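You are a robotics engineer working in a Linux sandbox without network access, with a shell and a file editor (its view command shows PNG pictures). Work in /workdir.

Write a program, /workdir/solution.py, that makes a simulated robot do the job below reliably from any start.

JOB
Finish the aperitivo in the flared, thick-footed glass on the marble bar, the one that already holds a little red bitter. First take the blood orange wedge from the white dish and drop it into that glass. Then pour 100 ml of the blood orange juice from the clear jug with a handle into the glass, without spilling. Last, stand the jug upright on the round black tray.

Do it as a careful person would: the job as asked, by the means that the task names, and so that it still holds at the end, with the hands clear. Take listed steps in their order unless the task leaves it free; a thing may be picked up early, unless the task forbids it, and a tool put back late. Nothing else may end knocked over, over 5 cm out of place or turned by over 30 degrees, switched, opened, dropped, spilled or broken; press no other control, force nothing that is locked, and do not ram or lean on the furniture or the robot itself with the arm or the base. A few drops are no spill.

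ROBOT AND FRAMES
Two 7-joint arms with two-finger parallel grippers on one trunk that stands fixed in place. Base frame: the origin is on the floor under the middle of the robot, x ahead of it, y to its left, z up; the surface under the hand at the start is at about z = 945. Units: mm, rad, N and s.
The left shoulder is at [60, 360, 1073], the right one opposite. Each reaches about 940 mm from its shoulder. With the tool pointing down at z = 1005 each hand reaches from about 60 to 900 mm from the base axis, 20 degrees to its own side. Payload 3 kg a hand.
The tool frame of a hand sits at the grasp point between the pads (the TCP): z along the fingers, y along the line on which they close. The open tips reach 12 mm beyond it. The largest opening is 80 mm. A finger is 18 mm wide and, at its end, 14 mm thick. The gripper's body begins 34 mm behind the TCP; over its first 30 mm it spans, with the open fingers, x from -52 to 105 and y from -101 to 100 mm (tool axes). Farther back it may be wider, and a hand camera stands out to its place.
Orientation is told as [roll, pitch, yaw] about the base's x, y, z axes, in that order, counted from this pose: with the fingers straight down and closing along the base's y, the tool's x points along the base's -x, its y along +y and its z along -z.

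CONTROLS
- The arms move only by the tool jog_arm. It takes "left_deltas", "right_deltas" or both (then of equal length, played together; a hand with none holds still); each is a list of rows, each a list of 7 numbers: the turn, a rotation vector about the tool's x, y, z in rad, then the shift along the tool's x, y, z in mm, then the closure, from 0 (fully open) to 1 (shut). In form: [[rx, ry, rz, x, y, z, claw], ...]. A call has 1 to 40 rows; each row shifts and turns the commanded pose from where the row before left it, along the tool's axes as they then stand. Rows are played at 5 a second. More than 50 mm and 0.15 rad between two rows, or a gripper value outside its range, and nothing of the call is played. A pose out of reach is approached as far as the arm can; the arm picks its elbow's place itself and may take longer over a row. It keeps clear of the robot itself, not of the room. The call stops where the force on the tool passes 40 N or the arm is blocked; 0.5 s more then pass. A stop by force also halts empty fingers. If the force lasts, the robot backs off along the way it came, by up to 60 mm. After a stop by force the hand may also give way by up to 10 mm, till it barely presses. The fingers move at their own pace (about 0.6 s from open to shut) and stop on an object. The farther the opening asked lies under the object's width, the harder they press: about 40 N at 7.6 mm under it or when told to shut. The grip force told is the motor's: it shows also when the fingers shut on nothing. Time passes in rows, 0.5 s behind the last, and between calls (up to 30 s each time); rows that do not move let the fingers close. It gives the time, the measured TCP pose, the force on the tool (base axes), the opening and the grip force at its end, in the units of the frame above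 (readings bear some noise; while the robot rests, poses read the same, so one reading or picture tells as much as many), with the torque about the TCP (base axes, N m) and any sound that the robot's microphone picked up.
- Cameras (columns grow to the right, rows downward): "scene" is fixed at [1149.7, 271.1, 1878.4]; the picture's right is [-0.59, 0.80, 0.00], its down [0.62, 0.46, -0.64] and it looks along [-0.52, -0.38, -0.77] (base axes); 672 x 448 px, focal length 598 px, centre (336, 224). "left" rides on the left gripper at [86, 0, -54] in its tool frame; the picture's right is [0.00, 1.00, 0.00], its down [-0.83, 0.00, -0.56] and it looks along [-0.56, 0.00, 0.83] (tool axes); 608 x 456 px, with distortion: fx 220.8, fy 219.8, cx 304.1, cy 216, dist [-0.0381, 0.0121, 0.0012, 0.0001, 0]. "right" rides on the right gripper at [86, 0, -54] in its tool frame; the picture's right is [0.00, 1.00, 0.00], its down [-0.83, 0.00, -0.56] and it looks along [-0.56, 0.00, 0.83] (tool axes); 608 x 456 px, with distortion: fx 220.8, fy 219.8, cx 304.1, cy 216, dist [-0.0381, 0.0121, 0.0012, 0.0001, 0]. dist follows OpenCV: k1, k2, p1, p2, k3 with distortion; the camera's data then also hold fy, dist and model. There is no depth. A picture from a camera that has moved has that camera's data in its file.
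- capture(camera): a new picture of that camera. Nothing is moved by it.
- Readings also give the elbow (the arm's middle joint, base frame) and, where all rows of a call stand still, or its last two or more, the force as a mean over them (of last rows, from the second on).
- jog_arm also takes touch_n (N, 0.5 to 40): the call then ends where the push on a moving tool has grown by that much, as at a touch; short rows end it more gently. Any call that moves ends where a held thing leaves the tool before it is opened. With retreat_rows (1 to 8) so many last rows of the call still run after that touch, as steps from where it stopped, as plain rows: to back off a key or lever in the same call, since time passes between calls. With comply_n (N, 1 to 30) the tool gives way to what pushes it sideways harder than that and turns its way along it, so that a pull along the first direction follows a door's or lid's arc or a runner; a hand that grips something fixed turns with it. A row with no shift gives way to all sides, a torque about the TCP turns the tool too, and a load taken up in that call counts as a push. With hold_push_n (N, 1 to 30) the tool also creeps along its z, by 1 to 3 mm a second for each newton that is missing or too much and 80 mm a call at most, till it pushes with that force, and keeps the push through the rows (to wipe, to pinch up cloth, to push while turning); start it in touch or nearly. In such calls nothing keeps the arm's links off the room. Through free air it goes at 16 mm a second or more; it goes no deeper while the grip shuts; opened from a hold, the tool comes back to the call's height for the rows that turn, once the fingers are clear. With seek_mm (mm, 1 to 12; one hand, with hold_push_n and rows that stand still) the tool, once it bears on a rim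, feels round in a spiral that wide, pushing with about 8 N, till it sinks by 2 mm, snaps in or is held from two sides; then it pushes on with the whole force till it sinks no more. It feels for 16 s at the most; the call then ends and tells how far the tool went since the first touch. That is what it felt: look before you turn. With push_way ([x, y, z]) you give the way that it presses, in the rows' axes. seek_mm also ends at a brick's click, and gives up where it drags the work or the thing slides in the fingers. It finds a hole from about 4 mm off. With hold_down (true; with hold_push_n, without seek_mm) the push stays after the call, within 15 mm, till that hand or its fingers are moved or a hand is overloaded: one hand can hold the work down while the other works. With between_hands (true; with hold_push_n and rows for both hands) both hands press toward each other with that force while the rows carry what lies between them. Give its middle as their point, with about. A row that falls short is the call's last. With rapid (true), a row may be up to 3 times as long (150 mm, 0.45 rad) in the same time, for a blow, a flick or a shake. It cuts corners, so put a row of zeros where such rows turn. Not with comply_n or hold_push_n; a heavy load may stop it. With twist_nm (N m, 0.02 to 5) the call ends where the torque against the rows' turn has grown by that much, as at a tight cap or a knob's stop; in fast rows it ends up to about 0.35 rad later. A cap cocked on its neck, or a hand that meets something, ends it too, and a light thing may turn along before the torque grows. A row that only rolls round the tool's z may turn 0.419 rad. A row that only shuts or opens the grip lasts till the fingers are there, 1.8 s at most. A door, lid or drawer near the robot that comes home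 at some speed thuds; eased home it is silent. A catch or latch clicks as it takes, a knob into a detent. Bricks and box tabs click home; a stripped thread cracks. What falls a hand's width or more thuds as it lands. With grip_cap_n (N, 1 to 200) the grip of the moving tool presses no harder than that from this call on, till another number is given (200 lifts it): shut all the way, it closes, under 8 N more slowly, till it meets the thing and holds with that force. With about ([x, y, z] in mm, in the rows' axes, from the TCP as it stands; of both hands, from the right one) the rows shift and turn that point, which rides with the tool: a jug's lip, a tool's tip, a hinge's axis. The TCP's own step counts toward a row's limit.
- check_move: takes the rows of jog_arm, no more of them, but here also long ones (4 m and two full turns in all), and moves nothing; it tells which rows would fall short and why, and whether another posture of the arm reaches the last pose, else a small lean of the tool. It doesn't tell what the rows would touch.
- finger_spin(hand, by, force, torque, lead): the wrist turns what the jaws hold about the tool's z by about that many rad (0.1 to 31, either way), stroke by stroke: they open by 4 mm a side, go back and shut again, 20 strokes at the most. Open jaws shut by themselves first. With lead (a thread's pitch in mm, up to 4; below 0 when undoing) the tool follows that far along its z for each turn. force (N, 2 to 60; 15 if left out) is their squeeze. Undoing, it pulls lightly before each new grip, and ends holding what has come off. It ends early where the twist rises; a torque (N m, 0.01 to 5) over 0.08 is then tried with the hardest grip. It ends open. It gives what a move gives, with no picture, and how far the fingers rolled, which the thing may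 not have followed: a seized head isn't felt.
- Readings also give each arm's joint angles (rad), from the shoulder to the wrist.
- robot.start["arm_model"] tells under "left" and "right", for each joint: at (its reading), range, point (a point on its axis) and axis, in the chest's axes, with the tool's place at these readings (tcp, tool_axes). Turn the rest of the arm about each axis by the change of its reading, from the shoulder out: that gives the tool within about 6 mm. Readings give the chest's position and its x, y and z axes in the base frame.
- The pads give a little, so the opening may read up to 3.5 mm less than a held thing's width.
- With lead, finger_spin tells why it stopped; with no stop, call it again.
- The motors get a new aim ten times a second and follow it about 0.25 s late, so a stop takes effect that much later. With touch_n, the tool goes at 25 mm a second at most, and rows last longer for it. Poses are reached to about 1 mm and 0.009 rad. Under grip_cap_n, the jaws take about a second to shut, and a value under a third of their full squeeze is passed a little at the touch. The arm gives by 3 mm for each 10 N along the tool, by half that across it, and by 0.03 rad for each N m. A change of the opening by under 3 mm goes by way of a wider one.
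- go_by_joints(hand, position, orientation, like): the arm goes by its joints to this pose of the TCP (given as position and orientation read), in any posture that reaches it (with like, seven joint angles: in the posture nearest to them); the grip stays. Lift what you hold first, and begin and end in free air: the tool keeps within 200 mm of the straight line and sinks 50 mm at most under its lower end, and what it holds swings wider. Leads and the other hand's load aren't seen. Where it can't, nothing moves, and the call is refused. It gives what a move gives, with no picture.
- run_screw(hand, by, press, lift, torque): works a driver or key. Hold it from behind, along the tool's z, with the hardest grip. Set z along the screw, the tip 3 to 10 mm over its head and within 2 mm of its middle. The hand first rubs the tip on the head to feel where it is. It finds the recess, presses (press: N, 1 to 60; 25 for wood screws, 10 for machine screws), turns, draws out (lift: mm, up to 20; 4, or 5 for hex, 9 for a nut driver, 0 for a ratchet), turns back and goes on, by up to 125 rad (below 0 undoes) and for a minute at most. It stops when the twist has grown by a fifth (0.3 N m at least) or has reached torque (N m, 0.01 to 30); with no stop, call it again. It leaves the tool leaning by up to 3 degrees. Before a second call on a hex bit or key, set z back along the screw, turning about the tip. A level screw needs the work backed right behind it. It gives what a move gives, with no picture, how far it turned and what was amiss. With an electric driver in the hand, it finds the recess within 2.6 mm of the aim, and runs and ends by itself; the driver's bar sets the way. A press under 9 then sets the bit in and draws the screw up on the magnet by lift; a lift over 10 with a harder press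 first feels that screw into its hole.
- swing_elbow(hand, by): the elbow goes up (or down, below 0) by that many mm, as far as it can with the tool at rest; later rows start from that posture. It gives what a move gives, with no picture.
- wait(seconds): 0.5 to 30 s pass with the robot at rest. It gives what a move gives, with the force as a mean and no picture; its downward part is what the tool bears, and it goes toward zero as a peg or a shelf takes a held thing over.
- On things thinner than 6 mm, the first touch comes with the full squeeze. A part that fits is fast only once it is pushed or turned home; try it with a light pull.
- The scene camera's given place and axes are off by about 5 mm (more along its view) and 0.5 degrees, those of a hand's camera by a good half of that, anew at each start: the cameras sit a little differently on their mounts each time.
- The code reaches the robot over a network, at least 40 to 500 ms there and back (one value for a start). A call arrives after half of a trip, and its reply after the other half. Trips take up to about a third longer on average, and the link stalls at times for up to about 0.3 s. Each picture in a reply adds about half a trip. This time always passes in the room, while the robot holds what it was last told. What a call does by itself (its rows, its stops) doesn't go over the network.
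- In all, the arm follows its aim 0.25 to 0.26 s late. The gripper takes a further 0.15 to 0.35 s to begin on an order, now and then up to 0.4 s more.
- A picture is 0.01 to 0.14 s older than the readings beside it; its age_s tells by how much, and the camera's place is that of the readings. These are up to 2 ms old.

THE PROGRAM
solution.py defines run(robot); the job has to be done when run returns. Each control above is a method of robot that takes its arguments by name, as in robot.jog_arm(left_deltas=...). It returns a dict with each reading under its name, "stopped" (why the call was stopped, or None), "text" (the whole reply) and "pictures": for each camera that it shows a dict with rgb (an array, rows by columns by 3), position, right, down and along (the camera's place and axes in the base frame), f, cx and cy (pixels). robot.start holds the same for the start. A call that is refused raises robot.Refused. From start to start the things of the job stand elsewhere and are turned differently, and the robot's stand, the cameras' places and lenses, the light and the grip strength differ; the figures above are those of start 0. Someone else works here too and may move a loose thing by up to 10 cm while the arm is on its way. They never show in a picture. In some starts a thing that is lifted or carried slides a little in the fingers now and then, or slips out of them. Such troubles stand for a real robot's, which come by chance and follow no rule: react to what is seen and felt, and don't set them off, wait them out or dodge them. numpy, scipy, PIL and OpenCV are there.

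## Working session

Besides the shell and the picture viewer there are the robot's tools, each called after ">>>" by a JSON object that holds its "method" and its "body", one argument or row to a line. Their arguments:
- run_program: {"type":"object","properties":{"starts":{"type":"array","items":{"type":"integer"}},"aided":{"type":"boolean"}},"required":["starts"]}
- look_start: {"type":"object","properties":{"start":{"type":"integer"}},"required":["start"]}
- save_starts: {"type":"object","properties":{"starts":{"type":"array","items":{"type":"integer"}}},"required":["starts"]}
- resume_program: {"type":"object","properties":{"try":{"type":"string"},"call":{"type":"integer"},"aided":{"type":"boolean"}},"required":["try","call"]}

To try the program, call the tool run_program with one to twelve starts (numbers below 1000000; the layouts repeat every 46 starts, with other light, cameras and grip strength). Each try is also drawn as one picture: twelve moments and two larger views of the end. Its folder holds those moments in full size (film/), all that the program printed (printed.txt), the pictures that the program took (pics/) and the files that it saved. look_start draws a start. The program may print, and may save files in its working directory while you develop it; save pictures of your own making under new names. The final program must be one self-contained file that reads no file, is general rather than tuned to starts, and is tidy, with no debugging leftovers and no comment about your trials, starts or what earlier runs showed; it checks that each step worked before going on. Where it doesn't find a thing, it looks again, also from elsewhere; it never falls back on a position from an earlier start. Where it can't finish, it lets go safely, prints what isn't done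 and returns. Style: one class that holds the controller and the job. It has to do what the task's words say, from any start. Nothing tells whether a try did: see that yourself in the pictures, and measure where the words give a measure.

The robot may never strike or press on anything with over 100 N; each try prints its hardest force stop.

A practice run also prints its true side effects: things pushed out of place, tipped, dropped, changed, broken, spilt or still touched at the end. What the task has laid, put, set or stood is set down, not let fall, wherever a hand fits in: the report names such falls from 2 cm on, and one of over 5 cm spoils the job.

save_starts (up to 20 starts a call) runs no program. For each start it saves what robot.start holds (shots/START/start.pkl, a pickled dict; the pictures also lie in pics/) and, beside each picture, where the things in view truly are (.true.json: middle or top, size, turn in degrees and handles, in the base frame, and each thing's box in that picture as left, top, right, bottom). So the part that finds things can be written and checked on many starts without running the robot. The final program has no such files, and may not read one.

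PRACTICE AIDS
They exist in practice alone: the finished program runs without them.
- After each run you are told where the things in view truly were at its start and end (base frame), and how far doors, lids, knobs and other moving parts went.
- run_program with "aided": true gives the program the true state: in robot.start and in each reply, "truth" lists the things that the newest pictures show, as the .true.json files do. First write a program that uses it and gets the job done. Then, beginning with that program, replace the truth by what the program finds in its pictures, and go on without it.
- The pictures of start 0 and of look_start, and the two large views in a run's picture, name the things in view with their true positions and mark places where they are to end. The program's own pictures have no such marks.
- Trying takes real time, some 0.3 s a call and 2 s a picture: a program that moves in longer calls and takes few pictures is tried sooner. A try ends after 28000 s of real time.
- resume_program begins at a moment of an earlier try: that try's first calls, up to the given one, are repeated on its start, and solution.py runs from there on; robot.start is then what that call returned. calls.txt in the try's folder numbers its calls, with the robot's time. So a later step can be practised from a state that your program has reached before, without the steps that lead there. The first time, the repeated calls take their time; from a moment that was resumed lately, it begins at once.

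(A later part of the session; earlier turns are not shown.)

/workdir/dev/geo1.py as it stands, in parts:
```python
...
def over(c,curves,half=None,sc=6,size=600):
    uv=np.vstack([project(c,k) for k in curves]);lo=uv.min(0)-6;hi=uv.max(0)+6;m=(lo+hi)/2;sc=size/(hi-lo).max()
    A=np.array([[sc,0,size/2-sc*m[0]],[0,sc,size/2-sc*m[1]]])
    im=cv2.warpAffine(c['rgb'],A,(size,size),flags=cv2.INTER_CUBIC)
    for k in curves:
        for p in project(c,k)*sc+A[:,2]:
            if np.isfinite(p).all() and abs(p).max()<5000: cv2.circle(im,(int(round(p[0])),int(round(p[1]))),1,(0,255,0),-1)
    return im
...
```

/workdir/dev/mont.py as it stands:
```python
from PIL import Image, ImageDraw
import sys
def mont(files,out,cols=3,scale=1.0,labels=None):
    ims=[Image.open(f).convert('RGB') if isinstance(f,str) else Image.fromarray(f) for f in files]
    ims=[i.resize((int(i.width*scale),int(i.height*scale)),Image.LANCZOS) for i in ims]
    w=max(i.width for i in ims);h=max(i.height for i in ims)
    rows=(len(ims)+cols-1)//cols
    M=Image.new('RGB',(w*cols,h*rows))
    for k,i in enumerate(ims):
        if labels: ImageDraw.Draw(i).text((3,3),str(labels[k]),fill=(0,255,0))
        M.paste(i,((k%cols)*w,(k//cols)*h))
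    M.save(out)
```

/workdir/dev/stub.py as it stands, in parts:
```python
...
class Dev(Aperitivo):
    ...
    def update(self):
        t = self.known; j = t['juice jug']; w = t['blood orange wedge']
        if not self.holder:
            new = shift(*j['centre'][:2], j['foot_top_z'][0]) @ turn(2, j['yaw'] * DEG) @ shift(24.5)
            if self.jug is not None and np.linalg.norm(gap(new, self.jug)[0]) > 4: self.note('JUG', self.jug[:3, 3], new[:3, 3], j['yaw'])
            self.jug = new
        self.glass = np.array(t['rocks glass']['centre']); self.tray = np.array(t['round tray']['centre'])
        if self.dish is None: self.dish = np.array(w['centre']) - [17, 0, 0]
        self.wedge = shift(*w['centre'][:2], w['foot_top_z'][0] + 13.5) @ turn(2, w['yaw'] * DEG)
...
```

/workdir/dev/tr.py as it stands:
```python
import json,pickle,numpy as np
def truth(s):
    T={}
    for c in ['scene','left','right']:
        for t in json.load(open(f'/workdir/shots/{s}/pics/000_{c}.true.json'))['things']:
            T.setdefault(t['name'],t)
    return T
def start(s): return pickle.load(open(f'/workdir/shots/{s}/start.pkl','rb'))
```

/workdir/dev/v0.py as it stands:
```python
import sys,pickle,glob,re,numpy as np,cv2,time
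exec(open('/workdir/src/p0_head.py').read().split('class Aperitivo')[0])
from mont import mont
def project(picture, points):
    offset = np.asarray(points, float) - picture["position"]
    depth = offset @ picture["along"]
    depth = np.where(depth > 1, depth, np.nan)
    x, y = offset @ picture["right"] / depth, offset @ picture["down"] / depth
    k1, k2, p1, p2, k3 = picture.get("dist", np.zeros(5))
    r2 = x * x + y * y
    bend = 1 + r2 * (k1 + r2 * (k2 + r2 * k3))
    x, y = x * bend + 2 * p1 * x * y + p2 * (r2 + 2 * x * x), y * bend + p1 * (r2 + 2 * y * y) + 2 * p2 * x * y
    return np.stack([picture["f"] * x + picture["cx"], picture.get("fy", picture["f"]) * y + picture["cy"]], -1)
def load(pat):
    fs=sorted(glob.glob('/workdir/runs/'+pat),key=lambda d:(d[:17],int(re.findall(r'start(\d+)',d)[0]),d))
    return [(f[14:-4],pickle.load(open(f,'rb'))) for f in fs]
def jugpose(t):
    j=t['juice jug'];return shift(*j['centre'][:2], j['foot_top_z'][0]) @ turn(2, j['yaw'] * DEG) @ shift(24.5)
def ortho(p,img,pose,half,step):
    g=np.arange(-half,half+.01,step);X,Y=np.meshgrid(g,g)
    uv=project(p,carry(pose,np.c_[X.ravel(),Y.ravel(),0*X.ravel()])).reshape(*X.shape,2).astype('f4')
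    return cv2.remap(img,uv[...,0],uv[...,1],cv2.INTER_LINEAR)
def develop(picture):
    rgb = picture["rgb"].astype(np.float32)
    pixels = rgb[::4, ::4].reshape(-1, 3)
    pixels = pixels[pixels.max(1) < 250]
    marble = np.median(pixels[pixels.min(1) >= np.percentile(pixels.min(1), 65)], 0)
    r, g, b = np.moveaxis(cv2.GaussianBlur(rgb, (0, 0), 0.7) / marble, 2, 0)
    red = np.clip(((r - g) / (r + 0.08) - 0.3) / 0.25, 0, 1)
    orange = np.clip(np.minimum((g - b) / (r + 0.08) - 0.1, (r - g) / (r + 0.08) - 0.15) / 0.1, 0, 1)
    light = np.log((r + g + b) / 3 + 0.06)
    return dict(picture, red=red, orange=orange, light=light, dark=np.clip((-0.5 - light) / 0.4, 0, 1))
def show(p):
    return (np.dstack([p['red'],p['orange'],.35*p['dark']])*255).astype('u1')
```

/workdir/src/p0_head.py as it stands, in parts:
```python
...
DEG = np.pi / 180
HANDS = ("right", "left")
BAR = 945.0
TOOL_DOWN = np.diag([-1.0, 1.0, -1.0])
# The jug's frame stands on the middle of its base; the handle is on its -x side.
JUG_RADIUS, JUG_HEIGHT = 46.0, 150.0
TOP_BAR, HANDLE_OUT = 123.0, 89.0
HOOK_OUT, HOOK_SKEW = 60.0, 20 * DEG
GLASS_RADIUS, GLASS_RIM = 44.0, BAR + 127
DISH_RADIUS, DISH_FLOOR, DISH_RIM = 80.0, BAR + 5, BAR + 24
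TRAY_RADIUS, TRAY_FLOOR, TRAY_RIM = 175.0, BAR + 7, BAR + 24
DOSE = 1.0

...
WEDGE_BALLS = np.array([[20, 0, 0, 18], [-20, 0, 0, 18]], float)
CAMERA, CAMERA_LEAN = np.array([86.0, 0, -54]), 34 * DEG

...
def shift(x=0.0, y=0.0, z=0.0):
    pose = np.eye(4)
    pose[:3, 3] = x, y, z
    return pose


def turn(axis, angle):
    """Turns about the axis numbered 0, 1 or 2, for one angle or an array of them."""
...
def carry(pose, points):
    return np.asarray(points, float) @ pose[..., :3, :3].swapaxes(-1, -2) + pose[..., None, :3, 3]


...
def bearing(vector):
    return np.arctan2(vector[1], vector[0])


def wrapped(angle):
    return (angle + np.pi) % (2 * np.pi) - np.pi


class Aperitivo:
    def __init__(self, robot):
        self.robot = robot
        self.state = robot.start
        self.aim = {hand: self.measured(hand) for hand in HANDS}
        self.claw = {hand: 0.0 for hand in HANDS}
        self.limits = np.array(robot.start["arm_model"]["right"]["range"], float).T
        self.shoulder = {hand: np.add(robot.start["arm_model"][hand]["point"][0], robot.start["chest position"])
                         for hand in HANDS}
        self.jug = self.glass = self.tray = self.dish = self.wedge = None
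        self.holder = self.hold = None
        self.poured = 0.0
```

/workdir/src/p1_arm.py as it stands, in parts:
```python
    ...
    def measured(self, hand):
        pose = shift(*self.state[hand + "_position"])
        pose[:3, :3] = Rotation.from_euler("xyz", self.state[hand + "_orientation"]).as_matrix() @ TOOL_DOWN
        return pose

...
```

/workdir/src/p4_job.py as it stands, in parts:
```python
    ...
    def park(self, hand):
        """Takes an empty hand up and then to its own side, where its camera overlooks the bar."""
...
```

View /workdir/dev/a.png

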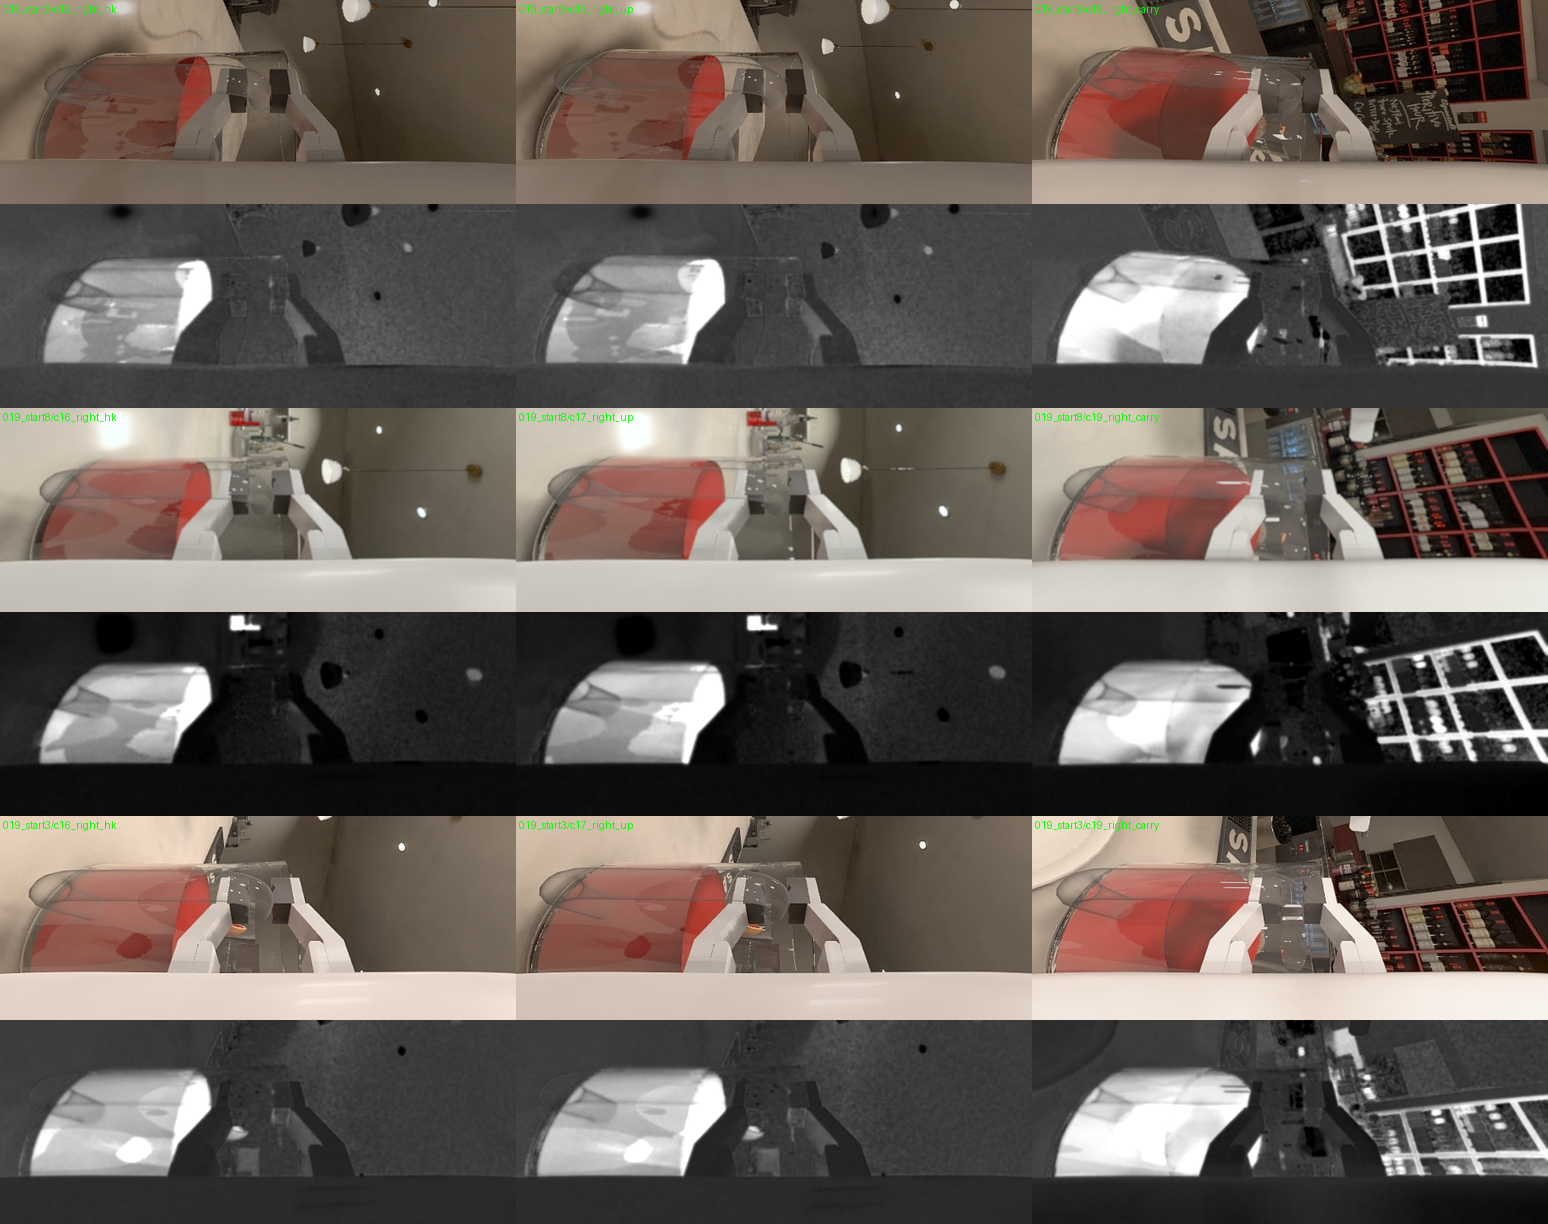

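```bash
cd /workdir; python - <<'E'
s=open('src/p0_head.py').read()
s=s.replace('''class Aperitivo:
''','''def project(picture, points):
    """The pixels at which a picture shows points; far outside it for points that it can't show."""
    offset = np.asarray(points, float) - picture["position"]
    depth = np.maximum(offset @ picture["along"], 1e-3)
    x, y = (np.clip(offset @ picture[axis] / depth, -3, 3) for axis in ("right", "down"))
    k1, k2, p1, p2, k3 = picture.get("dist", np.zeros(5))
    r2 = x * x + y * y
    bend = 1 + r2 * (k1 + r2 * (k2 + r2 * k3))
    x, y = x * bend + 2 * p1 * x * y + p2 * (r2 + 2 * x * x), y * bend + p1 * (r2 + 2 * y * y) + 2 * p2 * x * y
    return np.stack([picture["f"] * x + picture["cx"], picture.get("fy", picture["f"]) * y + picture["cy"]], -1)


def rays(picture, pixels):
    """The directions in which pixels look."""
    lens = np.array([[picture["f"], 0, picture["cx"]], [0, picture.get("fy", picture["f"]), picture["cy"]], [0, 0, 1]])
    bend = np.array(picture.get("dist", np.zeros(5)), float)
    x, y = cv2.undistortPoints(np.asarray(pixels, float).reshape(-1, 1, 2), lens, bend).reshape(-1, 2).T
    return np.outer(x, picture["right"]) + np.outer(y, picture["down"]) + picture["along"]


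def develop(picture):
    """Adds layers in which the marble counts as white, whatever the light and the camera."""
    rgb = cv2.GaussianBlur(picture["rgb"].astype(np.float32), (0, 0), 0.6)
    pixels = rgb[::4, ::4].reshape(-1, 3)
    pixels = pixels[pixels.max(1) <= max(250, np.median(pixels.max(1)))]
    marble = np.median(pixels[pixels.min(1) >= np.percentile(pixels.min(1), 65)], 0)
    r, g, b = np.moveaxis(rgb / (marble + 1), 2, 0)
    tint, yellow, light = (r - g) / (r + 0.08), (g - b) / (r + 0.08), np.log((r + g + b) / 3 + 0.06)
    seen = np.ones_like(light)
    if "dist" in picture:
        seen[GRIPPER_ROW:] = 0
    return dict(picture, tint=tint, light=light, seen=seen, dark=np.clip((-0.4 - light) / 0.4, 0, 1),
                red=np.clip((tint - 0.3) / 0.25, 0, 1), orange=np.clip(np.minimum(yellow - 0.1, tint - 0.15) / 0.1, 0, 1))


def level_grid(middle, reach, step):
    """Points of the level plane round a middle, as rows along y and columns along x."""
    x, y = np.meshgrid(*(np.arange(-(half // step), half // step + 1) * step for half in np.broadcast_to(reach, 2)))
    return np.dstack([x, y, 0 * x]) + middle


def sample(picture, layer, grid):
    """A layer's values at a two-dimensional array of points."""
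    return cv2.remap(layer, project(picture, grid).astype(np.float32), None, cv2.INTER_LINEAR)


def ring_mean(flat, inner, outer, step, weight=np.ones_like):
    """For each place of a level grid, the mean over a ring round it, weighted by a function of the bearing."""
    x, y, _ = np.moveaxis(level_grid(0, outer, step), 2, 0)
    ring = (np.hypot(x, y) >= inner) & (np.hypot(x, y) <= outer)
    kernel = ring * weight(np.arctan2(y, x)) / ring.sum()
    return cv2.filter2D(flat, -1, kernel.astype(np.float32), borderType=cv2.BORDER_CONSTANT)


def peak(score, grid):
    best = np.unravel_index(score.argmax(), score.shape)
    return score[best], grid[best]


def circle(middle, radius, count=24):
    angles = np.arange(count) * 2 * np.pi / count
    return np.c_[radius * np.cos(angles), radius * np.sin(angles), np.zeros(count)] + middle


class Aperitivo:
''')
s=s.replace('''CAMERA, CAMERA_LEAN =''','''GRIPPER_ROW = 385
CAMERA, CAMERA_LEAN =''')
open('src/p0_head.py','w').write(s)
E
cat > src/p3_see.py <<'E'

    # ------------------------------------------------------------------ seeing

    def capture(self, camera):
        return develop(self.robot.capture(camera=camera)["pictures"][camera])

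    def without(self, picture, layer, *things):
        """A layer with the named things blanked out."""
        layer = layer.copy()
        hulls = []
        if "jug" in things and self.jug is not None:
            hulls.append(carry(self.jug, np.vstack([circle((0, 0, z), JUG_RADIUS + 10) for z in (-5, JUG_HEIGHT)])))
        if "glass" in things and self.glass is not None:
            hulls.append(np.vstack([circle((*self.glass[:2], z), GLASS_RADIUS) for z in (BAR + 15, GLASS_RIM)]))
        if "wedge" in things and self.wedge is not None:
            hulls.append(np.vstack([circle(self.wedge[:3, 3] + (0, 0, z), 50) for z in (-15, 20)]))
        for hull in hulls:
            if ((hull - picture["position"]) @ picture["along"]).min() > 10:
                cv2.fillConvexPoly(layer, cv2.convexHull(project(picture, hull).astype(np.int32)), 0)
        return layer

    @staticmethod
    def scan(pictures, layers, height, radius, around):
        """Over the whole bar: how well a level disc stands out in the layers from a ring round it, and the grid."""
        grid = level_grid((600, 0, height), (440, 840), 4)
        seen = [sample(picture, picture["seen"], grid) for picture in pictures]
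        total = sum(sample(picture, layer, grid) * part for picture, layer, part in zip(pictures, layers, seen))
        inside, outside = (ring_mean(total, *ring, 4) / np.maximum(ring_mean(sum(seen), *ring, 4), 1.5)
                           for ring in ((0, radius), around))
        return inside - outside, grid

    def find_tray(self, pictures):
        layers = [picture["dark"] for picture in pictures]
        return peak(*self.scan(pictures, layers, TRAY_RIM - 5, TRAY_RADIUS - 5, (TRAY_RADIUS + 5, TRAY_RADIUS + 35)))

    def find_jug(self, pictures):
        """The juice's surface is a red disc; unlike in a bottle, nothing red stands above it."""
        layers = [picture["red"] for picture in pictures]
        score, grid = self.scan(pictures, layers, BAR + self.juice, 40, (50, 70))
        return peak(score - 0.5 * np.maximum(self.scan(pictures, layers, BAR + JUG_HEIGHT + 20, 25, (90, 100))[0], 0), grid)

    def find_wedge(self, pictures):
        layers = [self.without(p, np.maximum(p["orange"], self.without(p, 0.4 * p["red"], "jug")), "glass") for p in pictures]
        return peak(*self.scan(pictures, layers, BAR + 22, 22, (44, 60)))

    def find_glass(self, pictures):
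        """The bitter is a small red spot."""
        layers = [self.without(picture, picture["red"], "jug", "wedge") for picture in pictures]
        return peak(*self.scan(pictures, layers, BITTER, 24, (40, 64)))

    @staticmethod
    def rim_score(picture, middle, radius, reach):
        """Round a middle: how well edges run along a level circle about each place, and the grid."""
        grid = level_grid(middle, reach + radius + 4, 1)
        light = cv2.GaussianBlur(sample(picture, picture["light"], grid), (0, 0), 0.8)
        dy, dx = np.gradient(light)
        xx, yy, xy = (cv2.GaussianBlur(part, (0, 0), 1.2) for part in (dx * dx, dy * dy, dx * dy))
        weight = sample(picture, picture["seen"], grid) / (xx + yy + 0.02 ** 2)
        score = (ring_mean((xx - yy) * weight, radius - 1.5, radius + 1.5, 1, lambda angle: np.cos(2 * angle))
                 + ring_mean(2 * xy * weight, radius - 1.5, radius + 1.5, 1, lambda angle: np.sin(2 * angle)))
        inner = (slice(int(radius) + 4, -int(radius) - 4),) * 2
        return score[inner], grid[inner]

    def locate_glass(self, picture, near, reach):
        """(score, middle of the rim): a circle above a red disc."""
        score, grid = self.rim_score(picture, (*near[:2], GLASS_RIM), GLASS_RADIUS - 1, reach)
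        drink = self.without(picture, np.maximum(picture["red"], picture["orange"]), "jug")
        below = sample(picture, drink, level_grid((*near[:2], BITTER), reach + 50, 1))
        disc = (ring_mean(below, 0, 26, 1) - ring_mean(below, 38, 50, 1))[50:-50, 50:-50]
        return peak(score + 0.5 * disc, grid)

    def locate_jug(self, picture, near, reach):
        """(score, pose) from above: the rim is a dark line, the spout a dark patch a quarter turn from the handle."""
        score, grid = self.rim_score(picture, (*near[:2], near[2] + JUG_HEIGHT - 1), JUG_RADIUS, reach)
        juice = sample(picture, picture["red"], level_grid((*near[:2], near[2] + self.juice), reach + 40, 1))
        score, middle = peak(score + 0.3 * ring_mean(juice, 0, 40, 1)[40:-40, 40:-40], grid)

        def light(poses, points):
            return sample(picture, picture["light"], carry(poses, points))

        def line(poses, radii, angles, height):
            across = [light(poses, np.c_[(radii + off) * np.cos(angles), (radii + off) * np.sin(angles), height + 0 * angles])
                      for off in (-3, 0, 3)]
            return np.clip(np.minimum(across[0], across[2]) - across[1], -0.1, 0.6).mean(1)

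        around = np.linspace(-55, 235, 60) * DEG
        offsets = level_grid(0, 2.5, 0.25).reshape(-1, 3) + (*middle[:2], near[2])
        poses = np.array([shift(*offset) for offset in offsets])
        jug = poses[line(poses, JUG_RADIUS, np.linspace(0, 2 * np.pi, 72), JUG_HEIGHT - 1).argmax()]
        poses = jug @ turn(2, np.arange(0, 360, 0.5) * DEG)
        patch = [(x, abs(x) * 0.6 - y, JUG_HEIGHT - 1) for x in range(-15, 16, 3) for y in (46, 49, 52)]
        beside = [(side * x, abs(x) * 0.5 - y, JUG_HEIGHT - 1) for side in (1, -1) for x in (23, 26, 29) for y in (42, 45)]
        spout = np.clip(light(poses, beside).mean(1)[:, None] - light(poses, patch), -0.3, 0.8).mean(1)
        bar = [light(poses, [(-x, y, TOP_BAR) for x in range(58, 84, 2)]) for y in (-9, -5, 5, 9)]
        handle = np.clip(np.minimum(bar[0] - bar[1], bar[3] - bar[2]), -0.15, 0.15).mean(1)
        gap_in_rim = line(poses, JUG_RADIUS, around, JUG_HEIGHT - 1)
        fit = ndimage.gaussian_filter1d(spout + 4 * handle + 2 * gap_in_rim, 3, mode="wrap")
        self.dbg = spout, handle, gap_in_rim, fit
        return score, poses[fit.argmax()]

    def locate_wedge(self, picture, near):
        """The wedge's pose from above, with x along its length, or None."""
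        grid = level_grid((*near[:2], BAR + 20), 150, 1)
        colour = self.without(picture, np.maximum(picture["orange"], self.without(picture, picture["red"], "jug")), "glass")
        blobs, count = ndimage.label(ndimage.binary_closing(sample(picture, colour * picture["seen"], grid) > 0.4, iterations=3))
        peel = sample(picture, picture["orange"], grid)
        best = 0, None
        for blob in (blobs == k + 1 for k in range(count)):
            middle, sides, angle = cv2.minAreaRect(grid[blob][:, :2].astype(np.float32))
            score = (blob.sum() + 3 * peel[blob].sum()) * (50 < max(sides) < 110 and 15 < min(sides) < 65)
            if score > best[0]:
                spread = np.linalg.eigh(np.cov(grid[blob][:, :2].T))[1]
                self.dbg = sides, angle, blob.sum()
                best = score, shift(*middle, DISH_FLOOR + 13.5) @ turn(2, bearing(spread[:, 1]))
        return best[1]

    def juice_outline(self, picture, jug):
        """Rays along the outline of the lower part of the juice, seen from the side, or None."""
        inside = project(picture, carry(jug, np.vstack([circle((0, 0, z), 30) for z in (20, 35, 50)])))
        inside = inside[(inside > 0).all(1) & (inside < (picture["seen"].shape[1] - 1, GRIPPER_ROW - 5)).all(1)].astype(int)
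        blobs = ndimage.label(ndimage.binary_opening(picture["tint"] * picture["seen"] > 0.16, iterations=2))[0]
        hits = np.bincount(blobs[inside[:, 1], inside[:, 0]], minlength=2)
        if hits[1:].max() <= 0.5 * len(inside):
            return None
        blob = (blobs == hits[1:].argmax() + 1).astype(np.uint8)
        edge = max(cv2.findContours(blob, cv2.RETR_EXTERNAL, cv2.CHAIN_APPROX_NONE)[0], key=len)[:, 0]
        edge = rays(picture, edge[edge[:, 1] < GRIPPER_ROW - 10])
        miss, height = self.off_juice(picture, edge, jug)
        edge = edge[(np.abs(miss) < 25) & (height < 55)]
        return edge if len(edge) > 60 else None

    @staticmethod
    def off_juice(picture, directions, jug):
        """How far rays pass outside the juice's wall or bottom edge, and at which height in the jug."""
        eye, way = carry(np.linalg.inv(jug), [picture["position"]])[0], directions @ jug[:3, :3]
        nearest = eye + way * (-(way[:, :2] @ eye[:2]) / (way[:, :2] ** 2).sum(1))[:, None]
        low = nearest[:, 2] < JUICE_FLOOR
        nearest[low] = eye + way[low] * ((JUICE_FLOOR - eye[2]) / way[low, 2:])
        return np.hypot(nearest[:, 0], nearest[:, 1]) - JUICE_RADIUS, nearest[:, 2]

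    def fit_juice(self, picture, pose_for, spreads):
        """The numbers for which the jug's pose, a function of them, fits the juice's outline; None if there are none."""
        edge = self.juice_outline(picture, pose_for(np.zeros(len(spreads))))
        if edge is None:
            return None

        def misses(numbers):
            return np.r_[self.off_juice(picture, edge, pose_for(numbers))[0], 2 * numbers / spreads]

        fit = least_squares(misses, np.zeros(len(spreads)), loss="soft_l1", x_scale=spreads)
        fit = least_squares(misses, fit.x, loss="cauchy", x_scale=spreads)
        self.dbg = len(edge), np.median(np.abs(fit.fun))
        return fit.x if np.median(np.abs(fit.fun)) < 1.5 else None
E
sed -i 's/^DOSE = 1.0/JUICE_RADIUS, JUICE_FLOOR, JUICE_DEPTH, BITTER = 43.0, 4.0, 82.0, BAR + 43\nDOSE = 1.0/; s/^JUG_RADIUS, JUG_HEIGHT = 46.0/JUG_RADIUS, JUG_HEIGHT = 46.5/; s/^HOOK_OUT, HOOK_SKEW = 60.0/HOOK_OUT, HOOK_SKEW = 58.0/; s/        self.poured = 0.0/        self.poured, self.juice = 0.0, JUICE_DEPTH/' src/p0_head.py
sed -i 's/shift(24.5)/shift(22.5)/; s/-24.5/-22.5/' dev/stub.py
cat > dev/w0.py <<'E'
import pickle,glob,re,time
from mont import mont
exec(''.join(open('/workdir/src/'+f).read() for f in ('p0_head.py','p1_arm.py','p2_plan.py','p3_see.py')))
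def load(pat):
    fs=sorted(glob.glob('/workdir/runs/'+pat),key=lambda d:(d[:17],int(re.findall(r'start(\d+)',d)[0]),d))
    return [(f[14:-4],pickle.load(open(f,'rb'))) for f in fs]
def jugpose(t):
    j=t['juice jug'];return shift(*j['centre'][:2], j['foot_top_z'][0]) @ turn(2, j['yaw'] * DEG) @ shift(22.5)
def mk(t=None):
    a=Aperitivo.__new__(Aperitivo);a.jug=a.glass=a.tray=a.dish=a.wedge=a.holder=None;a.juice=JUICE_DEPTH
    if t: a.jug=jugpose(t);a.glass=np.array(t['rocks glass']['centre'],float)
    return a
np.set_printoptions(precision=1,suppress=True,linewidth=200)
E
cat > dev/w1.py <<'E'
from w0 import *
import tr
def test(name,pics,t):
    a=mk();pics=[develop(p) for p in pics];t0=time.time();out=[]
    s,p=a.find_tray(pics);out+=[s,np.linalg.norm(p[:2]-t['round tray']['centre'][:2])]
    s,p=a.find_jug(pics);out+=[s,np.linalg.norm(p[:2]-jugpose(t)[:2,3])];a.jug=shift(*p[:2],BAR)
    s,p=a.find_wedge(pics);out+=[s,np.linalg.norm(p[:2]-t['blood orange wedge']['centre'][:2])];a.wedge=shift(*p)
    s,p=a.find_glass(pics);out+=[s,np.linalg.norm(p[:2]-t['rocks glass']['centre'][:2])]
    return out
fmt=lambda o:' | '.join('%.2f %3.0f'%(o[i],o[i+1]) for i in range(0,8,2))
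for s in range(12,24):
    D=load(f'020_start{s}/c*park.pkl')+load(f'020_start{s}/c*over.pkl')
    print(s,fmt(test(s,[d['pic'] for n,d in D],D[-1][1]['truth'])))
R=np.array([test(s,list(tr.start(s)['pictures'].values()),tr.truth(s)) for s in range(60)])
print(fmt(R.min(0)));print(fmt(R.max(0)));print(fmt(np.median(R,0)));print((R[:,1::2]>25).sum(0))
E
cd dev; time python w1.py
```

```text
12 0.87   4 | 0.86   1 | 0.54   2 | 0.64 758
13 0.81   4 | 0.80   8 | 0.51   4 | 0.64 769
14 0.79   4 | 0.87   2 | 0.60   4 | 0.62 833
15 0.84   4 | 0.76   4 | 0.53   3 | 0.53 753
16 0.84   4 | 0.72   7 | 0.54   4 | 0.64 834
17 0.86   4 | 0.81   0 | 0.52   6 | 0.60 762
18 0.81   2 | 0.84   4 | 0.55   4 | 0.67 764
19 0.85   6 | 0.71   3 | 0.49   5 | 0.55 771
20 0.92   3 | 0.80   2 | 0.64   9 | 0.60 766
21 0.90   3 | 0.73   5 | 0.53  10 | 0.67 764
22 0.78   8 | 0.74   5 | 0.51   4 | 0.66 762
23 0.86   7 | 0.65   2 | 0.57   3 | 0.66 752
0.76   1 | 0.60   0 | 0.42   1 | 0.50 729
0.96  16 | 0.90  12 | 0.68  18 | 0.84 774
0.89   5 | 0.81   4 | 0.56   6 | 0.58 758
[ 0  0  0 60]
real	0m34.238s
user	0m29.392s
sys	0m4.246s
```

```bash
cd /workdir; python - <<'E'
s=open('src/p3_see.py').read()
a=s.index('    @staticmethod\n    def scan');b=s.index('    @staticmethod\n    def rim_score')
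s=s[:a]+'''    @staticmethod
    def scan(pictures, layers, height, *rings):
        """For each place of the bar, the mean of the pictures' layers over level rings (inner, outer radius) round it."""
        grid = level_grid((*BAR_MIDDLE, height), BAR_REACH, 4)
        seen = [sample(picture, picture["seen"], grid) for picture in pictures]
        total = sum(sample(picture, layer, grid) * part for picture, layer, part in zip(pictures, layers, seen))
        return [ring_mean(total, *ring, 4) / np.maximum(ring_mean(sum(seen), *ring, 4), 1.5) for ring in rings]

    @staticmethod
    def best_place(score, least):
        score, place = peak(score, level_grid((*BAR_MIDDLE, BAR), BAR_REACH, 4))
        Aperitivo.dbg = score
        return place if score > least else None

    def find_tray(self, pictures):
        layers = [picture["dark"] for picture in pictures]
        disc, around = self.scan(pictures, layers, TRAY_RIM - 5, (0, TRAY_RADIUS - 5), (TRAY_RADIUS + 5, TRAY_RADIUS + 35))
        return self.best_place(disc - around, 0.45)

    def find_jug(self, pictures):
        """The juice's surface is a red disc; unlike in a bottle, nothing red stands above it."""
        layers = [picture["red"] for picture in pictures]
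        disc, around = self.scan(pictures, layers, BAR + self.juice, (0, 40), (50, 70))
        above, = self.scan(pictures, layers, BAR + JUG_HEIGHT, (0, 25))
        return self.best_place(disc - around - 0.5 * above, 0.3)

    def find_wedge(self, pictures):
        layers = [self.without(p, np.maximum(p["orange"], self.without(p, 0.5 * p["red"], "jug")), "glass") for p in pictures]
        disc, around = self.scan(pictures, layers, BAR + 22, (0, 22), (44, 60))
        above, = self.scan(pictures, layers, BAR + 120, (0, 22))
        return self.best_place(disc - 2 * around - 0.5 * above, 0.1)

    def find_glass(self, pictures):
        """The bitter is a small red spot with nothing red above it."""
        layers = [self.without(picture, picture["red"], "jug", "wedge") for picture in pictures]
        disc, around = self.scan(pictures, layers, BITTER, (0, 24), (40, 60))
        above, = self.scan(pictures, layers, GLASS_RIM + 10, (0, 24))
        return self.best_place(disc - 2 * around - above, 0.05)

'''+s[b:]
open('src/p3_see.py','w').write(s)
E
sed -i 's/^BAR = 945.0/BAR, BAR_MIDDLE, BAR_REACH = 945.0, (600, 0), (440, 840)/' src/p0_head.py
cat > dev/w1.py <<'E'
from w0 import *
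import tr
def test(name,pics,t):
    a=mk();pics=[develop(p) for p in pics];t0=time.time();out=[]
    def rec(p,q):
        if p is None:p=np.zeros(3)
        out.extend([Aperitivo.dbg,np.linalg.norm(p[:2]-q[:2])]);return p
    rec(a.find_tray(pics),t['round tray']['centre'])
    a.jug=shift(*rec(a.find_jug(pics),jugpose(t)[:2,3]))
    a.wedge=shift(*rec(a.find_wedge(pics),t['blood orange wedge']['centre']))@shift(z=18)
    rec(a.find_glass(pics),t['rocks glass']['centre'])
    return out
fmt=lambda o:' | '.join('%.2f %3.0f'%(o[i],o[i+1]) for i in range(0,8,2))
for s in range(12,24):
    D=load(f'020_start{s}/c*park.pkl')+load(f'020_start{s}/c*over.pkl')
    print(s,fmt(test(s,[d['pic'] for n,d in D],D[-1][1]['truth'])))
R=np.array([test(s,list(tr.start(s)['pictures'].values()),tr.truth(s)) for s in range(60)])
print(fmt(R.min(0)));print(fmt(R.max(0)));print(fmt(np.median(R,0)));print((R[:,1::2]>25).sum(0))
E
cd dev; time python w1.py
```

```text
12 0.87   4 | 0.77   5 | 0.54   2 | 0.53 758
13 0.81   4 | 0.74   8 | 0.50   8 | 0.36 766
14 0.79   4 | 0.81   5 | 0.59   4 | 0.62 829
15 0.84   4 | 0.68   4 | 0.52   3 | 0.32 744
16 0.84   4 | 0.63   7 | 0.52   6 | 0.63 830
17 0.86   4 | 0.75   4 | 0.52   6 | 0.32 765
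18 0.81   2 | 0.78   4 | 0.54   4 | 0.40 765
19 0.85   6 | 0.65   3 | 0.48   5 | 0.50 774
20 0.92   3 | 0.73   2 | 0.64   8 | 0.53 766
21 0.90   3 | 0.69   5 | 0.54   9 | 0.36 766
22 0.78   8 | 0.66   8 | 0.49   4 | 0.63 838
23 0.86   7 | 0.59   2 | 0.54   6 | 0.32 749
0.76   1 | 0.59   0 | 0.39   1 | 0.21   3
0.96  16 | 0.90  12 | 0.66  18 | 0.55 887
0.89   5 | 0.75   5 | 0.57   6 | 0.42 754
[ 0  0  0 46]
real	0m38.689s
user	0m32.149s
sys	0m6.747s
```

```bash
cd /workdir; python - <<'E'
s=open('src/p3_see.py').read()
s=s.replace('''    def best_place(score, least):
        score, place = peak(score, level_grid((*BAR_MIDDLE, BAR), BAR_REACH, 4))
''','''    def best_place(score, least, aside=np.inf):
        """The place of the bar with the best score, no farther aside than given, or None."""
        grid = level_grid((*BAR_MIDDLE, BAR), BAR_REACH, 4)
        score, place = peak(score * (np.abs(grid[..., 1]) < aside), grid)
''')
s=s.replace("0.5 * above, 0.3)","0.5 * above, 0.3, SHARED_REACH if not self.shelved else np.inf)".replace(" if not self.shelved else np.inf","")).replace("- above, 0.05)","- above, 0.05, SHARED_REACH)")
s=s.replace("0.5 * above, 0.3, SHARED_REACH)","0.5 * above, 0.3)")
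open('src/p3_see.py','w').write(s)
E
sed -i 's/^GRIPPER_ROW = 385/GRIPPER_ROW, SHARED_REACH = 385, 520/' src/p0_head.py
cd dev; time python w1.py
cat > w2.py <<'E'
from w0 import *
rng=np.random.default_rng(0);E=[]
for n,d in load('020*/c*jtop.pkl')+[x for x in load('019*/c08*jug.pkl')]+load('018*/c08*jug.pkl'):
    a=mk();J=jugpose(d['truth']);p=develop(d['pic']);t0=time.time()
    s,P=a.locate_jug(p,J[:3,3]+(*rng.uniform(-30,30,2),0),60)
    e=(np.linalg.inv(J)@P);k=int(bearing(J[:2,0])/DEG*2)%720
    fit=a.dbg[3];far=np.abs((np.arange(720)-k+360)%720-360)>30
    own=[wrapped((ndimage.gaussian_filter1d(c,3,mode='wrap').argmax()-k)/2*DEG)/DEG for c in a.dbg[:3]]
    E.append([*e[:2,3],bearing(e[:2,0])/DEG])
    print(n[2:],'%.2f'%s,np.array(E[-1]),'fit %.2f second %.2f'%(fit.max(),fit[far].max()),np.array(own),'%.2f %.2f'%(a.dbg[0][k],a.dbg[1][k]))
print(np.mean(E,0),np.std(E,0),time.time()-t0)
E
python w2.py
```

```text
12 0.87   4 | 0.77   5 | 0.54   2 | 0.09  21
13 0.81   4 | 0.74   8 | 0.50   8 | 0.14  20
14 0.79   4 | 0.81   5 | 0.59   4 | 0.20  14
15 0.84   4 | 0.68   4 | 0.52   3 | 0.17  14
16 0.84   4 | 0.63   7 | 0.52   6 | 0.18  19
17 0.86   4 | 0.75   4 | 0.52   6 | 0.16  20
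18 0.81   2 | 0.78   4 | 0.54   4 | 0.31  16
19 0.85   6 | 0.65   3 | 0.48   5 | 0.29  16
20 0.92   3 | 0.73   2 | 0.64   8 | 0.25  13
21 0.90   3 | 0.69   5 | 0.54   9 | 0.16  20
22 0.78   8 | 0.66   8 | 0.49   4 | 0.12  20
23 0.86   7 | 0.59   2 | 0.54   6 | 0.20  17
0.76   1 | 0.59   0 | 0.39   1 | 0.05   3
0.96  16 | 0.90  12 | 0.66  18 | 0.44  29
0.89   5 | 0.75   5 | 0.57   6 | 0.27  13
[0 0 0 4]
0_start12/c07_right_jtop 1.04 [ 1.3  0.6 -0. ] fit 2.20 second 1.46 [ 1.   0.  -5.5] 0.80 0.12
0_start12/c08_right_jtop 1.06 [-0.5  1.2  0.5] fit 2.35 second 1.52 [2.  0.5 3. ] 0.80 0.15
0_start13/c07_right_jtop 1.12 [-0.1  3.2  2. ] fit 1.49 second 0.84 [ 3.5  2.  67. ] 0.59 -0.00
0_start13/c08_right_jtop 1.15 [ 2.9 -0.1  0. ] fit 1.49 second 0.91 [  -3.    0. -124.] 0.73 0.11
0_start14/c07_right_jtop 1.11 [1.2 0.3 0. ] fit 2.34 second 1.62 [ 1.5  0.5 -0.5] 0.80 0.15
0_start14/c08_right_jtop 1.08 [-2.8 -1.4  0.5] fit 2.31 second 1.63 [3.5 1.  0.5] 0.79 0.13
0_start15/c07_left_jtop 1.09 [ 2.  -0.9 -0. ] fit 2.01 second 1.36 [2. 0. 6.] 0.80 0.12
0_start15/c08_left_jtop 1.11 [ 0.2 -3.3 -0. ] fit 2.16 second 1.50 [4.  0.  8.5] 0.79 0.15
0_start16/c07_right_jtop 1.03 [ 0.8 -2.6 -0. ] fit 2.19 second 1.57 [2.  0.  0.5] 0.80 0.14
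0_start16/c08_right_jtop 1.05 [-1.3 -0.2  0.5] fit 2.20 second 1.45 [2.  0.5 8.5] 0.80 0.15
0_start17/c07_right_jtop 1.06 [ 1.2 -1.4 -0.5] fit 2.30 second 1.55 [ 2.  -0.5  2.5] 0.80 0.15
0_start17/c08_right_jtop 1.06 [-2.  -0.6 -0.5] fit 2.28 second 1.52 [ 2.  -0.5 -2.5] 0.80 0.14
0_start18/c07_right_jtop 1.05 [ 0.1 -2.6  0.5] fit 1.94 second 1.14 [ 2.   0.5 -0.5] 0.80 0.13
0_start18/c08_right_jtop 1.07 [0.5 1.3 0.5] fit 2.07 second 1.28 [2.5 0.5 1. ] 0.80 0.15
0_start19/c07_left_jtop 1.09 [ 0.  -3.8 -0.5] fit 1.73 second 0.88 [ 0.  -0.5 80. ] 0.80 0.15
0_start19/c08_left_jtop 1.10 [ 1.8  0.  -0.5] fit 1.78 second 0.91 [ 1.  -0.5 80. ] 0.80 0.15
0_start20/c07_left_jtop 1.10 [-1.   2.6  0.5] fit 2.22 second 1.49 [2.5 0.5 5.5] 0.79 0.15
0_start20/c08_left_jtop 1.09 [ 3.   0.2 -0. ] fit 2.19 second 1.52 [ 1.5  0.  -0.5] 0.80 0.13
0_start21/c07_left_jtop 1.06 [-0.9 -2.1 -1.5] fit 1.65 second 0.94 [ -3.5  -2.  117. ] 0.73 -0.01
0_start21/c08_left_jtop 1.09 [ 3.4 -0.2 -1. ] fit 1.61 second 1.03 [-4.  -1.5 63. ] 0.78 0.02
0_start22/c07_right_jtop 1.12 [-0.5 -1.9 -0.5] fit 2.15 second 1.40 [ 2.5 -0.5  1. ] 0.80 0.09
0_start22/c08_right_jtop 1.06 [-2.2 -0.6 -1. ] fit 1.92 second 1.36 [ 4.5 -1.   1. ] 0.67 0.08
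0_start23/c07_right_jtop 1.15 [ 0.8 -2.6  0. ] fit 2.34 second 1.60 [ 2.  0. -1.] 0.80 0.14
0_start23/c08_right_jtop 1.14 [0.  2.9 0. ] fit 2.34 second 1.56 [ 1.5  0.  -1.5] 0.79 0.15
9_start0/c08_right_jug 1.09 [ 3.5 -3.4 -1.5] fit 1.62 second 0.88 [  0.5  -1.5 -51. ] 0.79 0.06
9_start1/c08_right_jug 0.96 [-1.2  1.6 -0. ] fit 1.50 second 0.95 [-0.5  0.   7.5] 0.79 0.12
9_start2/c08_right_jug 1.09 [-0.6 -5.2 -0.5] fit 1.75 second 1.09 [ 0.5 -1.   6.5] 0.80 0.12
9_start3/c08_right_jug 1.13 [ 1.2 -4.9 -0. ] fit 2.02 second 1.49 [ 1.5  0.  -8. ] 0.80 0.12
9_start4/c08_right_jug 1.08 [ 0.7 -1.5 -0.5] fit 1.94 second 1.24 [ 1.5 -0.5 62.5] 0.80 0.15
9_start5/c08_right_jug 1.10 [ 3.  -0.9  0.5] fit 2.29 second 1.38 [ 2.   0.5 -2. ] 0.80 0.14
9_start6/c08_right_jug 1.08 [ 3.1 -3.5 -2. ] fit 1.75 second 0.92 [ -3.5  -2.  102.5] 0.79 0.01
9_start8/c08_right_jug 1.06 [-0.3 -2.  -0. ] fit 1.36 second 0.88 [   2.     0.  -150.5] 0.80 0.12
9_start9/c08_right_jug 1.10 [ 0.3 -4.1 -0.5] fit 2.06 second 1.22 [2. 0. 6.] 0.80 0.15
9_start10/c08_right_jug 1.11 [ 2.7 -0.2 -0.5] fit 2.28 second 1.50 [-0.5 -0.5 -5.5] 0.79 0.15
9_start11/c08_right_jug 1.09 [ 3.3 -2.7  0. ] fit 2.08 second 1.44 [ 1.   0.  -6.5] 0.80 0.13
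[ 0.7 -1.1 -0.2] [1.7 2.1 0.7] 0.07614707946777344
real	0m41.950s
user	0m34.571s
sys	0m7.591s
```

```bash
cd /workdir; python - <<'E'
s=open('src/p3_see.py').read()
a=s.index('        def light(poses, points):');b=s.index('    def locate_wedge')
s=s[:a]+'''        def light(poses, points):
            return sample(picture, picture["light"], carry(poses, points))

        nudges = itertools.product(np.arange(-3, 3.1, 0.5), np.arange(-3, 3.1, 0.5), np.arange(-9, 9.1, 1.5))
        poses = np.array([shift(*middle + nudge) for nudge in nudges])
        inner, line, outer = (light(poses, circle(0, JUG_RADIUS + off, 72)) for off in (-3, 0, 3))
        rim = poses[np.clip(np.minimum(inner, outer) - line, -0.1, 1).mean(1).argmax()]
        poses = rim @ turn(2, np.arange(0, 360, 0.5) * DEG)
        patch = [(x, abs(x) * 0.6 - y, 0) for x in range(-15, 16, 3) for y in (46, 49, 52)]
        beside = [(side * x, x * 0.5 - y, 0) for side in (1, -1) for x in (23, 26, 29) for y in (42, 45)]
        spout = np.clip(light(poses, beside).mean(1)[:, None] - light(poses, patch), -0.3, 0.8).mean(1)
        bar = [light(poses, [(-x, y, TOP_BAR - JUG_HEIGHT) for x in range(58, 84, 2)]) for y in (-9, -5, 5, 9)]
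        handle = np.clip(np.minimum(bar[0] - bar[1], bar[3] - bar[2]), -0.15, 0.15).mean(1)
        fit = ndimage.gaussian_filter1d(spout + 4 * handle, 3, mode="wrap")
        self.dbg = spout, handle, fit, fit
        jug = poses[fit.argmax()]
        jug[2, 3] = near[2]
        return score, jug

'''+s[b:]
open('src/p3_see.py','w').write(s)
E
cd dev; python w2.py | awk 'NR%3==0 || NR>34'
cat > w3.py <<'E'
from w0 import *
rng=np.random.default_rng(0)
def run(name,D,reach=120):
    E=[]
    for n,d in D:
        a=mk(d['truth']);G=a.glass;p=develop(d['pic'])
        if d['holder']:
            st=d['state'];a.state=st;a.jug=a.measured(d['holder'])@np.linalg.inv(d['hold'])
        s,P=a.locate_glass(p,G+(*rng.uniform(-30,30,2),0),reach)
        r,g=a.rim_score(p,(*P[:2],GLASS_RIM),GLASS_RADIUS-1,2)
        E.append([s*10,r.max()*10,*(P-G)[:2]])
    E=np.array(E);print(name,len(E));print(E.T)
run('gtop',load('020*/c*gtop.pkl'))
run('over',load('020*/c*over.pkl'))
G=load('019*/c*_glass.pkl')
run('way0',[x for x in G if 'c05' in x[0]])
run('way1',[x for x in G if 'c06' in x[0]])
run('wd2',load('019*/c*wd2.pkl'))
H=[x for x in G if x[1]['holder']]
run('spec25',H[::2]);run('spec46',H[1::2])
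E
python w3.py
```

```text
0_start13/c07_right_jtop 1.12 [ 0.4  0.1 -0.5] fit 1.16 second 0.40 [ 0.5 -0.5 -0.5] 0.80 0.15
0_start14/c08_right_jtop 1.08 [-2.6 -1.7  0.5] fit 1.15 second 0.51 [3. 1. 1.] 0.80 0.15
0_start16/c07_right_jtop 1.03 [ 0.8 -3.  -0. ] fit 1.10 second 0.54 [2. 0. 0.] 0.80 0.14
0_start17/c08_right_jtop 1.06 [-2. -0. -0.] fit 1.14 second 0.38 [2. 0. 0.] 0.80 0.15
0_start19/c07_left_jtop 1.09 [-1.7 -2.6  0.5] fit 1.16 second 0.41 [2.5 0.5 0.5] 0.80 0.15
0_start20/c08_left_jtop 1.09 [ 2.9 -0.1 -0. ] fit 1.05 second 0.45 [2. 0. 0.] 0.80 0.13
0_start22/c07_right_jtop 1.12 [-0.6 -1.7 -0. ] fit 1.03 second 0.33 [2.5 0.  0. ] 0.80 0.09
0_start23/c08_right_jtop 1.14 [0.5 2.9 0. ] fit 1.15 second 0.47 [1.5 0.  0. ] 0.79 0.15
9_start2/c08_right_jug 1.09 [-0.7 -5.3 -0.5] fit 1.05 second 0.44 [ 1.5 -1.  -1. ] 0.80 0.12
9_start5/c08_right_jug 1.10 [ 2.9 -1.2  0. ] fit 1.16 second 0.34 [2. 0. 0.] 0.80 0.14
9_start9/c08_right_jug 1.10 [ 0.5 -3.7 -0.5] fit 1.16 second 0.39 [2.5 0.  0. ] 0.80 0.15
9_start11/c08_right_jug 1.09 [ 2.8 -2.8  0. ] fit 1.09 second 0.51 [2. 0. 0.] 0.80 0.13
[ 0.4 -1.  -0. ] [1.7 1.9 0.4] 0.10292553901672363
gtop 12
[[13.7 13.  12.5 12.9 13.3 13.3 13.7 12.4 13.  12.6 13.7 12.5]
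 [ 8.8  8.1  7.6  7.9  8.4  8.3  8.7  7.5  8.   7.6  8.8  7.6]
 [ 1.2  3.5  0.8  1.4  3.6  2.  -1.6  1.8  2.8  2.  -1.3  2.2]
 [ 0.2  5.   1.8 -0.2  3.1  1.2  0.   0.5 -0.5  0.4 -1.5 -0.2]]
over 24
[[ 6.8  7.2  6.4  7.7  9.3  7.8  6.9  7.1  7.9  7.3  6.6  7.6  7.8  8.2  6.2  7.6  7.6  8.8  7.   7.5  6.9  6.5  7.5  7.4]
 [ 6.9  6.6  6.4  6.8  7.8  6.8  6.7  6.5  7.1  6.6  6.6  6.7  7.   6.7  6.3  6.8  6.9  6.9  6.6  6.7  6.4  6.3  6.9  6.4]
 [ 3.9  6.8 10.1  6.3  4.1  0.5  2.2  5.   3.3  5.7 -1.5  7.6  3.   1.2  5.6  0.2 -1.   2.8  0.3  0.4  2.9  5.  -2.1  3.7]
 [ 1.  -1.1  9.   3.3 -0.7  4.6  5.4 -1.5  2.3  0.3  2.4 -1.6  5.  -1.6  4.5  2.   3.8  0.1 -1.1 -0.2 -0.7 -5.5 -2.7  0.6]]
way0 11
[[10.7 11.2 11.2 10.7 11.9 10.4 11.  12.4 10.1  9.7 12. ]
 [ 7.9  8.2  7.8  7.9  7.8  7.3  8.2  7.7  7.3  6.3  7.6]
 [ 1.4  1.  -3.8 -0.1 -1.5 -0.2 -1.1 -6.3  2.9 -1.4 -1.1]
 [-0.7  2.5 -1.3 -1.4 -0.2  2.1  2.1 -1.1 -2.3  1.1  4.8]]
way1 11
[[ 9.3  9.9  8.9  9.   8.8  9.5  9.5  9.   9.   7.7  9.8]
 [ 6.   6.5  6.   5.5  5.8  6.4  6.2  5.7  6.   5.1  6.7]
 [ 0.9  0.9 -2.6  0.8 -1.9 -0.  -1.4 -3.6  0.9 -3.8 -0.5]
 [-1.6 -1.6 -2.7 -5.1  0.4  3.3  0.9 -0.1 -2.3  1.   4.8]]
wd2 11
[[12.  12.4 11.8 11.9 12.3 13.1 12.7 12.1 12.9 12.2 12.6]
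 [ 8.3  8.3  8.2  7.9  7.9  8.4  7.9  7.3  8.4  7.6  7.8]
 [-0.3  2.5 -5.3  1.  -1.5  0.3 -0.5 -5.8  0.6 -3.7 -1.9]
 [-2.  -1.  -3.2 -5.3  0.5  3.6  0.3 -1.8  0.6  3.8  3.6]]
spec25 11
[[ 8.4  8.2  6.1  8.6  8.3  5.6  5.3  9.3  8.1  9.1  9.1]
 [ 6.6  6.9  5.8  7.2  7.2  6.3  6.   7.7  7.1  7.9  7.7]
 [ 1.5  2.2  3.9 -0.6 -1.4 -1.1 -0.4 -5.3  1.4  0.6  1.9]
 [ 0.2  0.6 -4.3 -1.4 -0.6  2.8  4.9  3.2  1.2 -0.4  0.6]]
spec46 11
[[  8.6   5.5   5.9   6.    5.3   3.9   3.5   5.7   8.4   6.5   6.3]
 [  6.8   4.    5.8   4.5   4.3   3.9   3.5   4.9   7.5   5.2   4.7]
 [  1.8   3.3   3.5  -0.8  -1.1 -66.3 -10.   -5.2   2.1   1.5   2.6]
 [ -0.2   0.6  -5.5  -1.2  -0.4 -57.3 -78.    3.7   1.5  -1.1  -0.2]]
```

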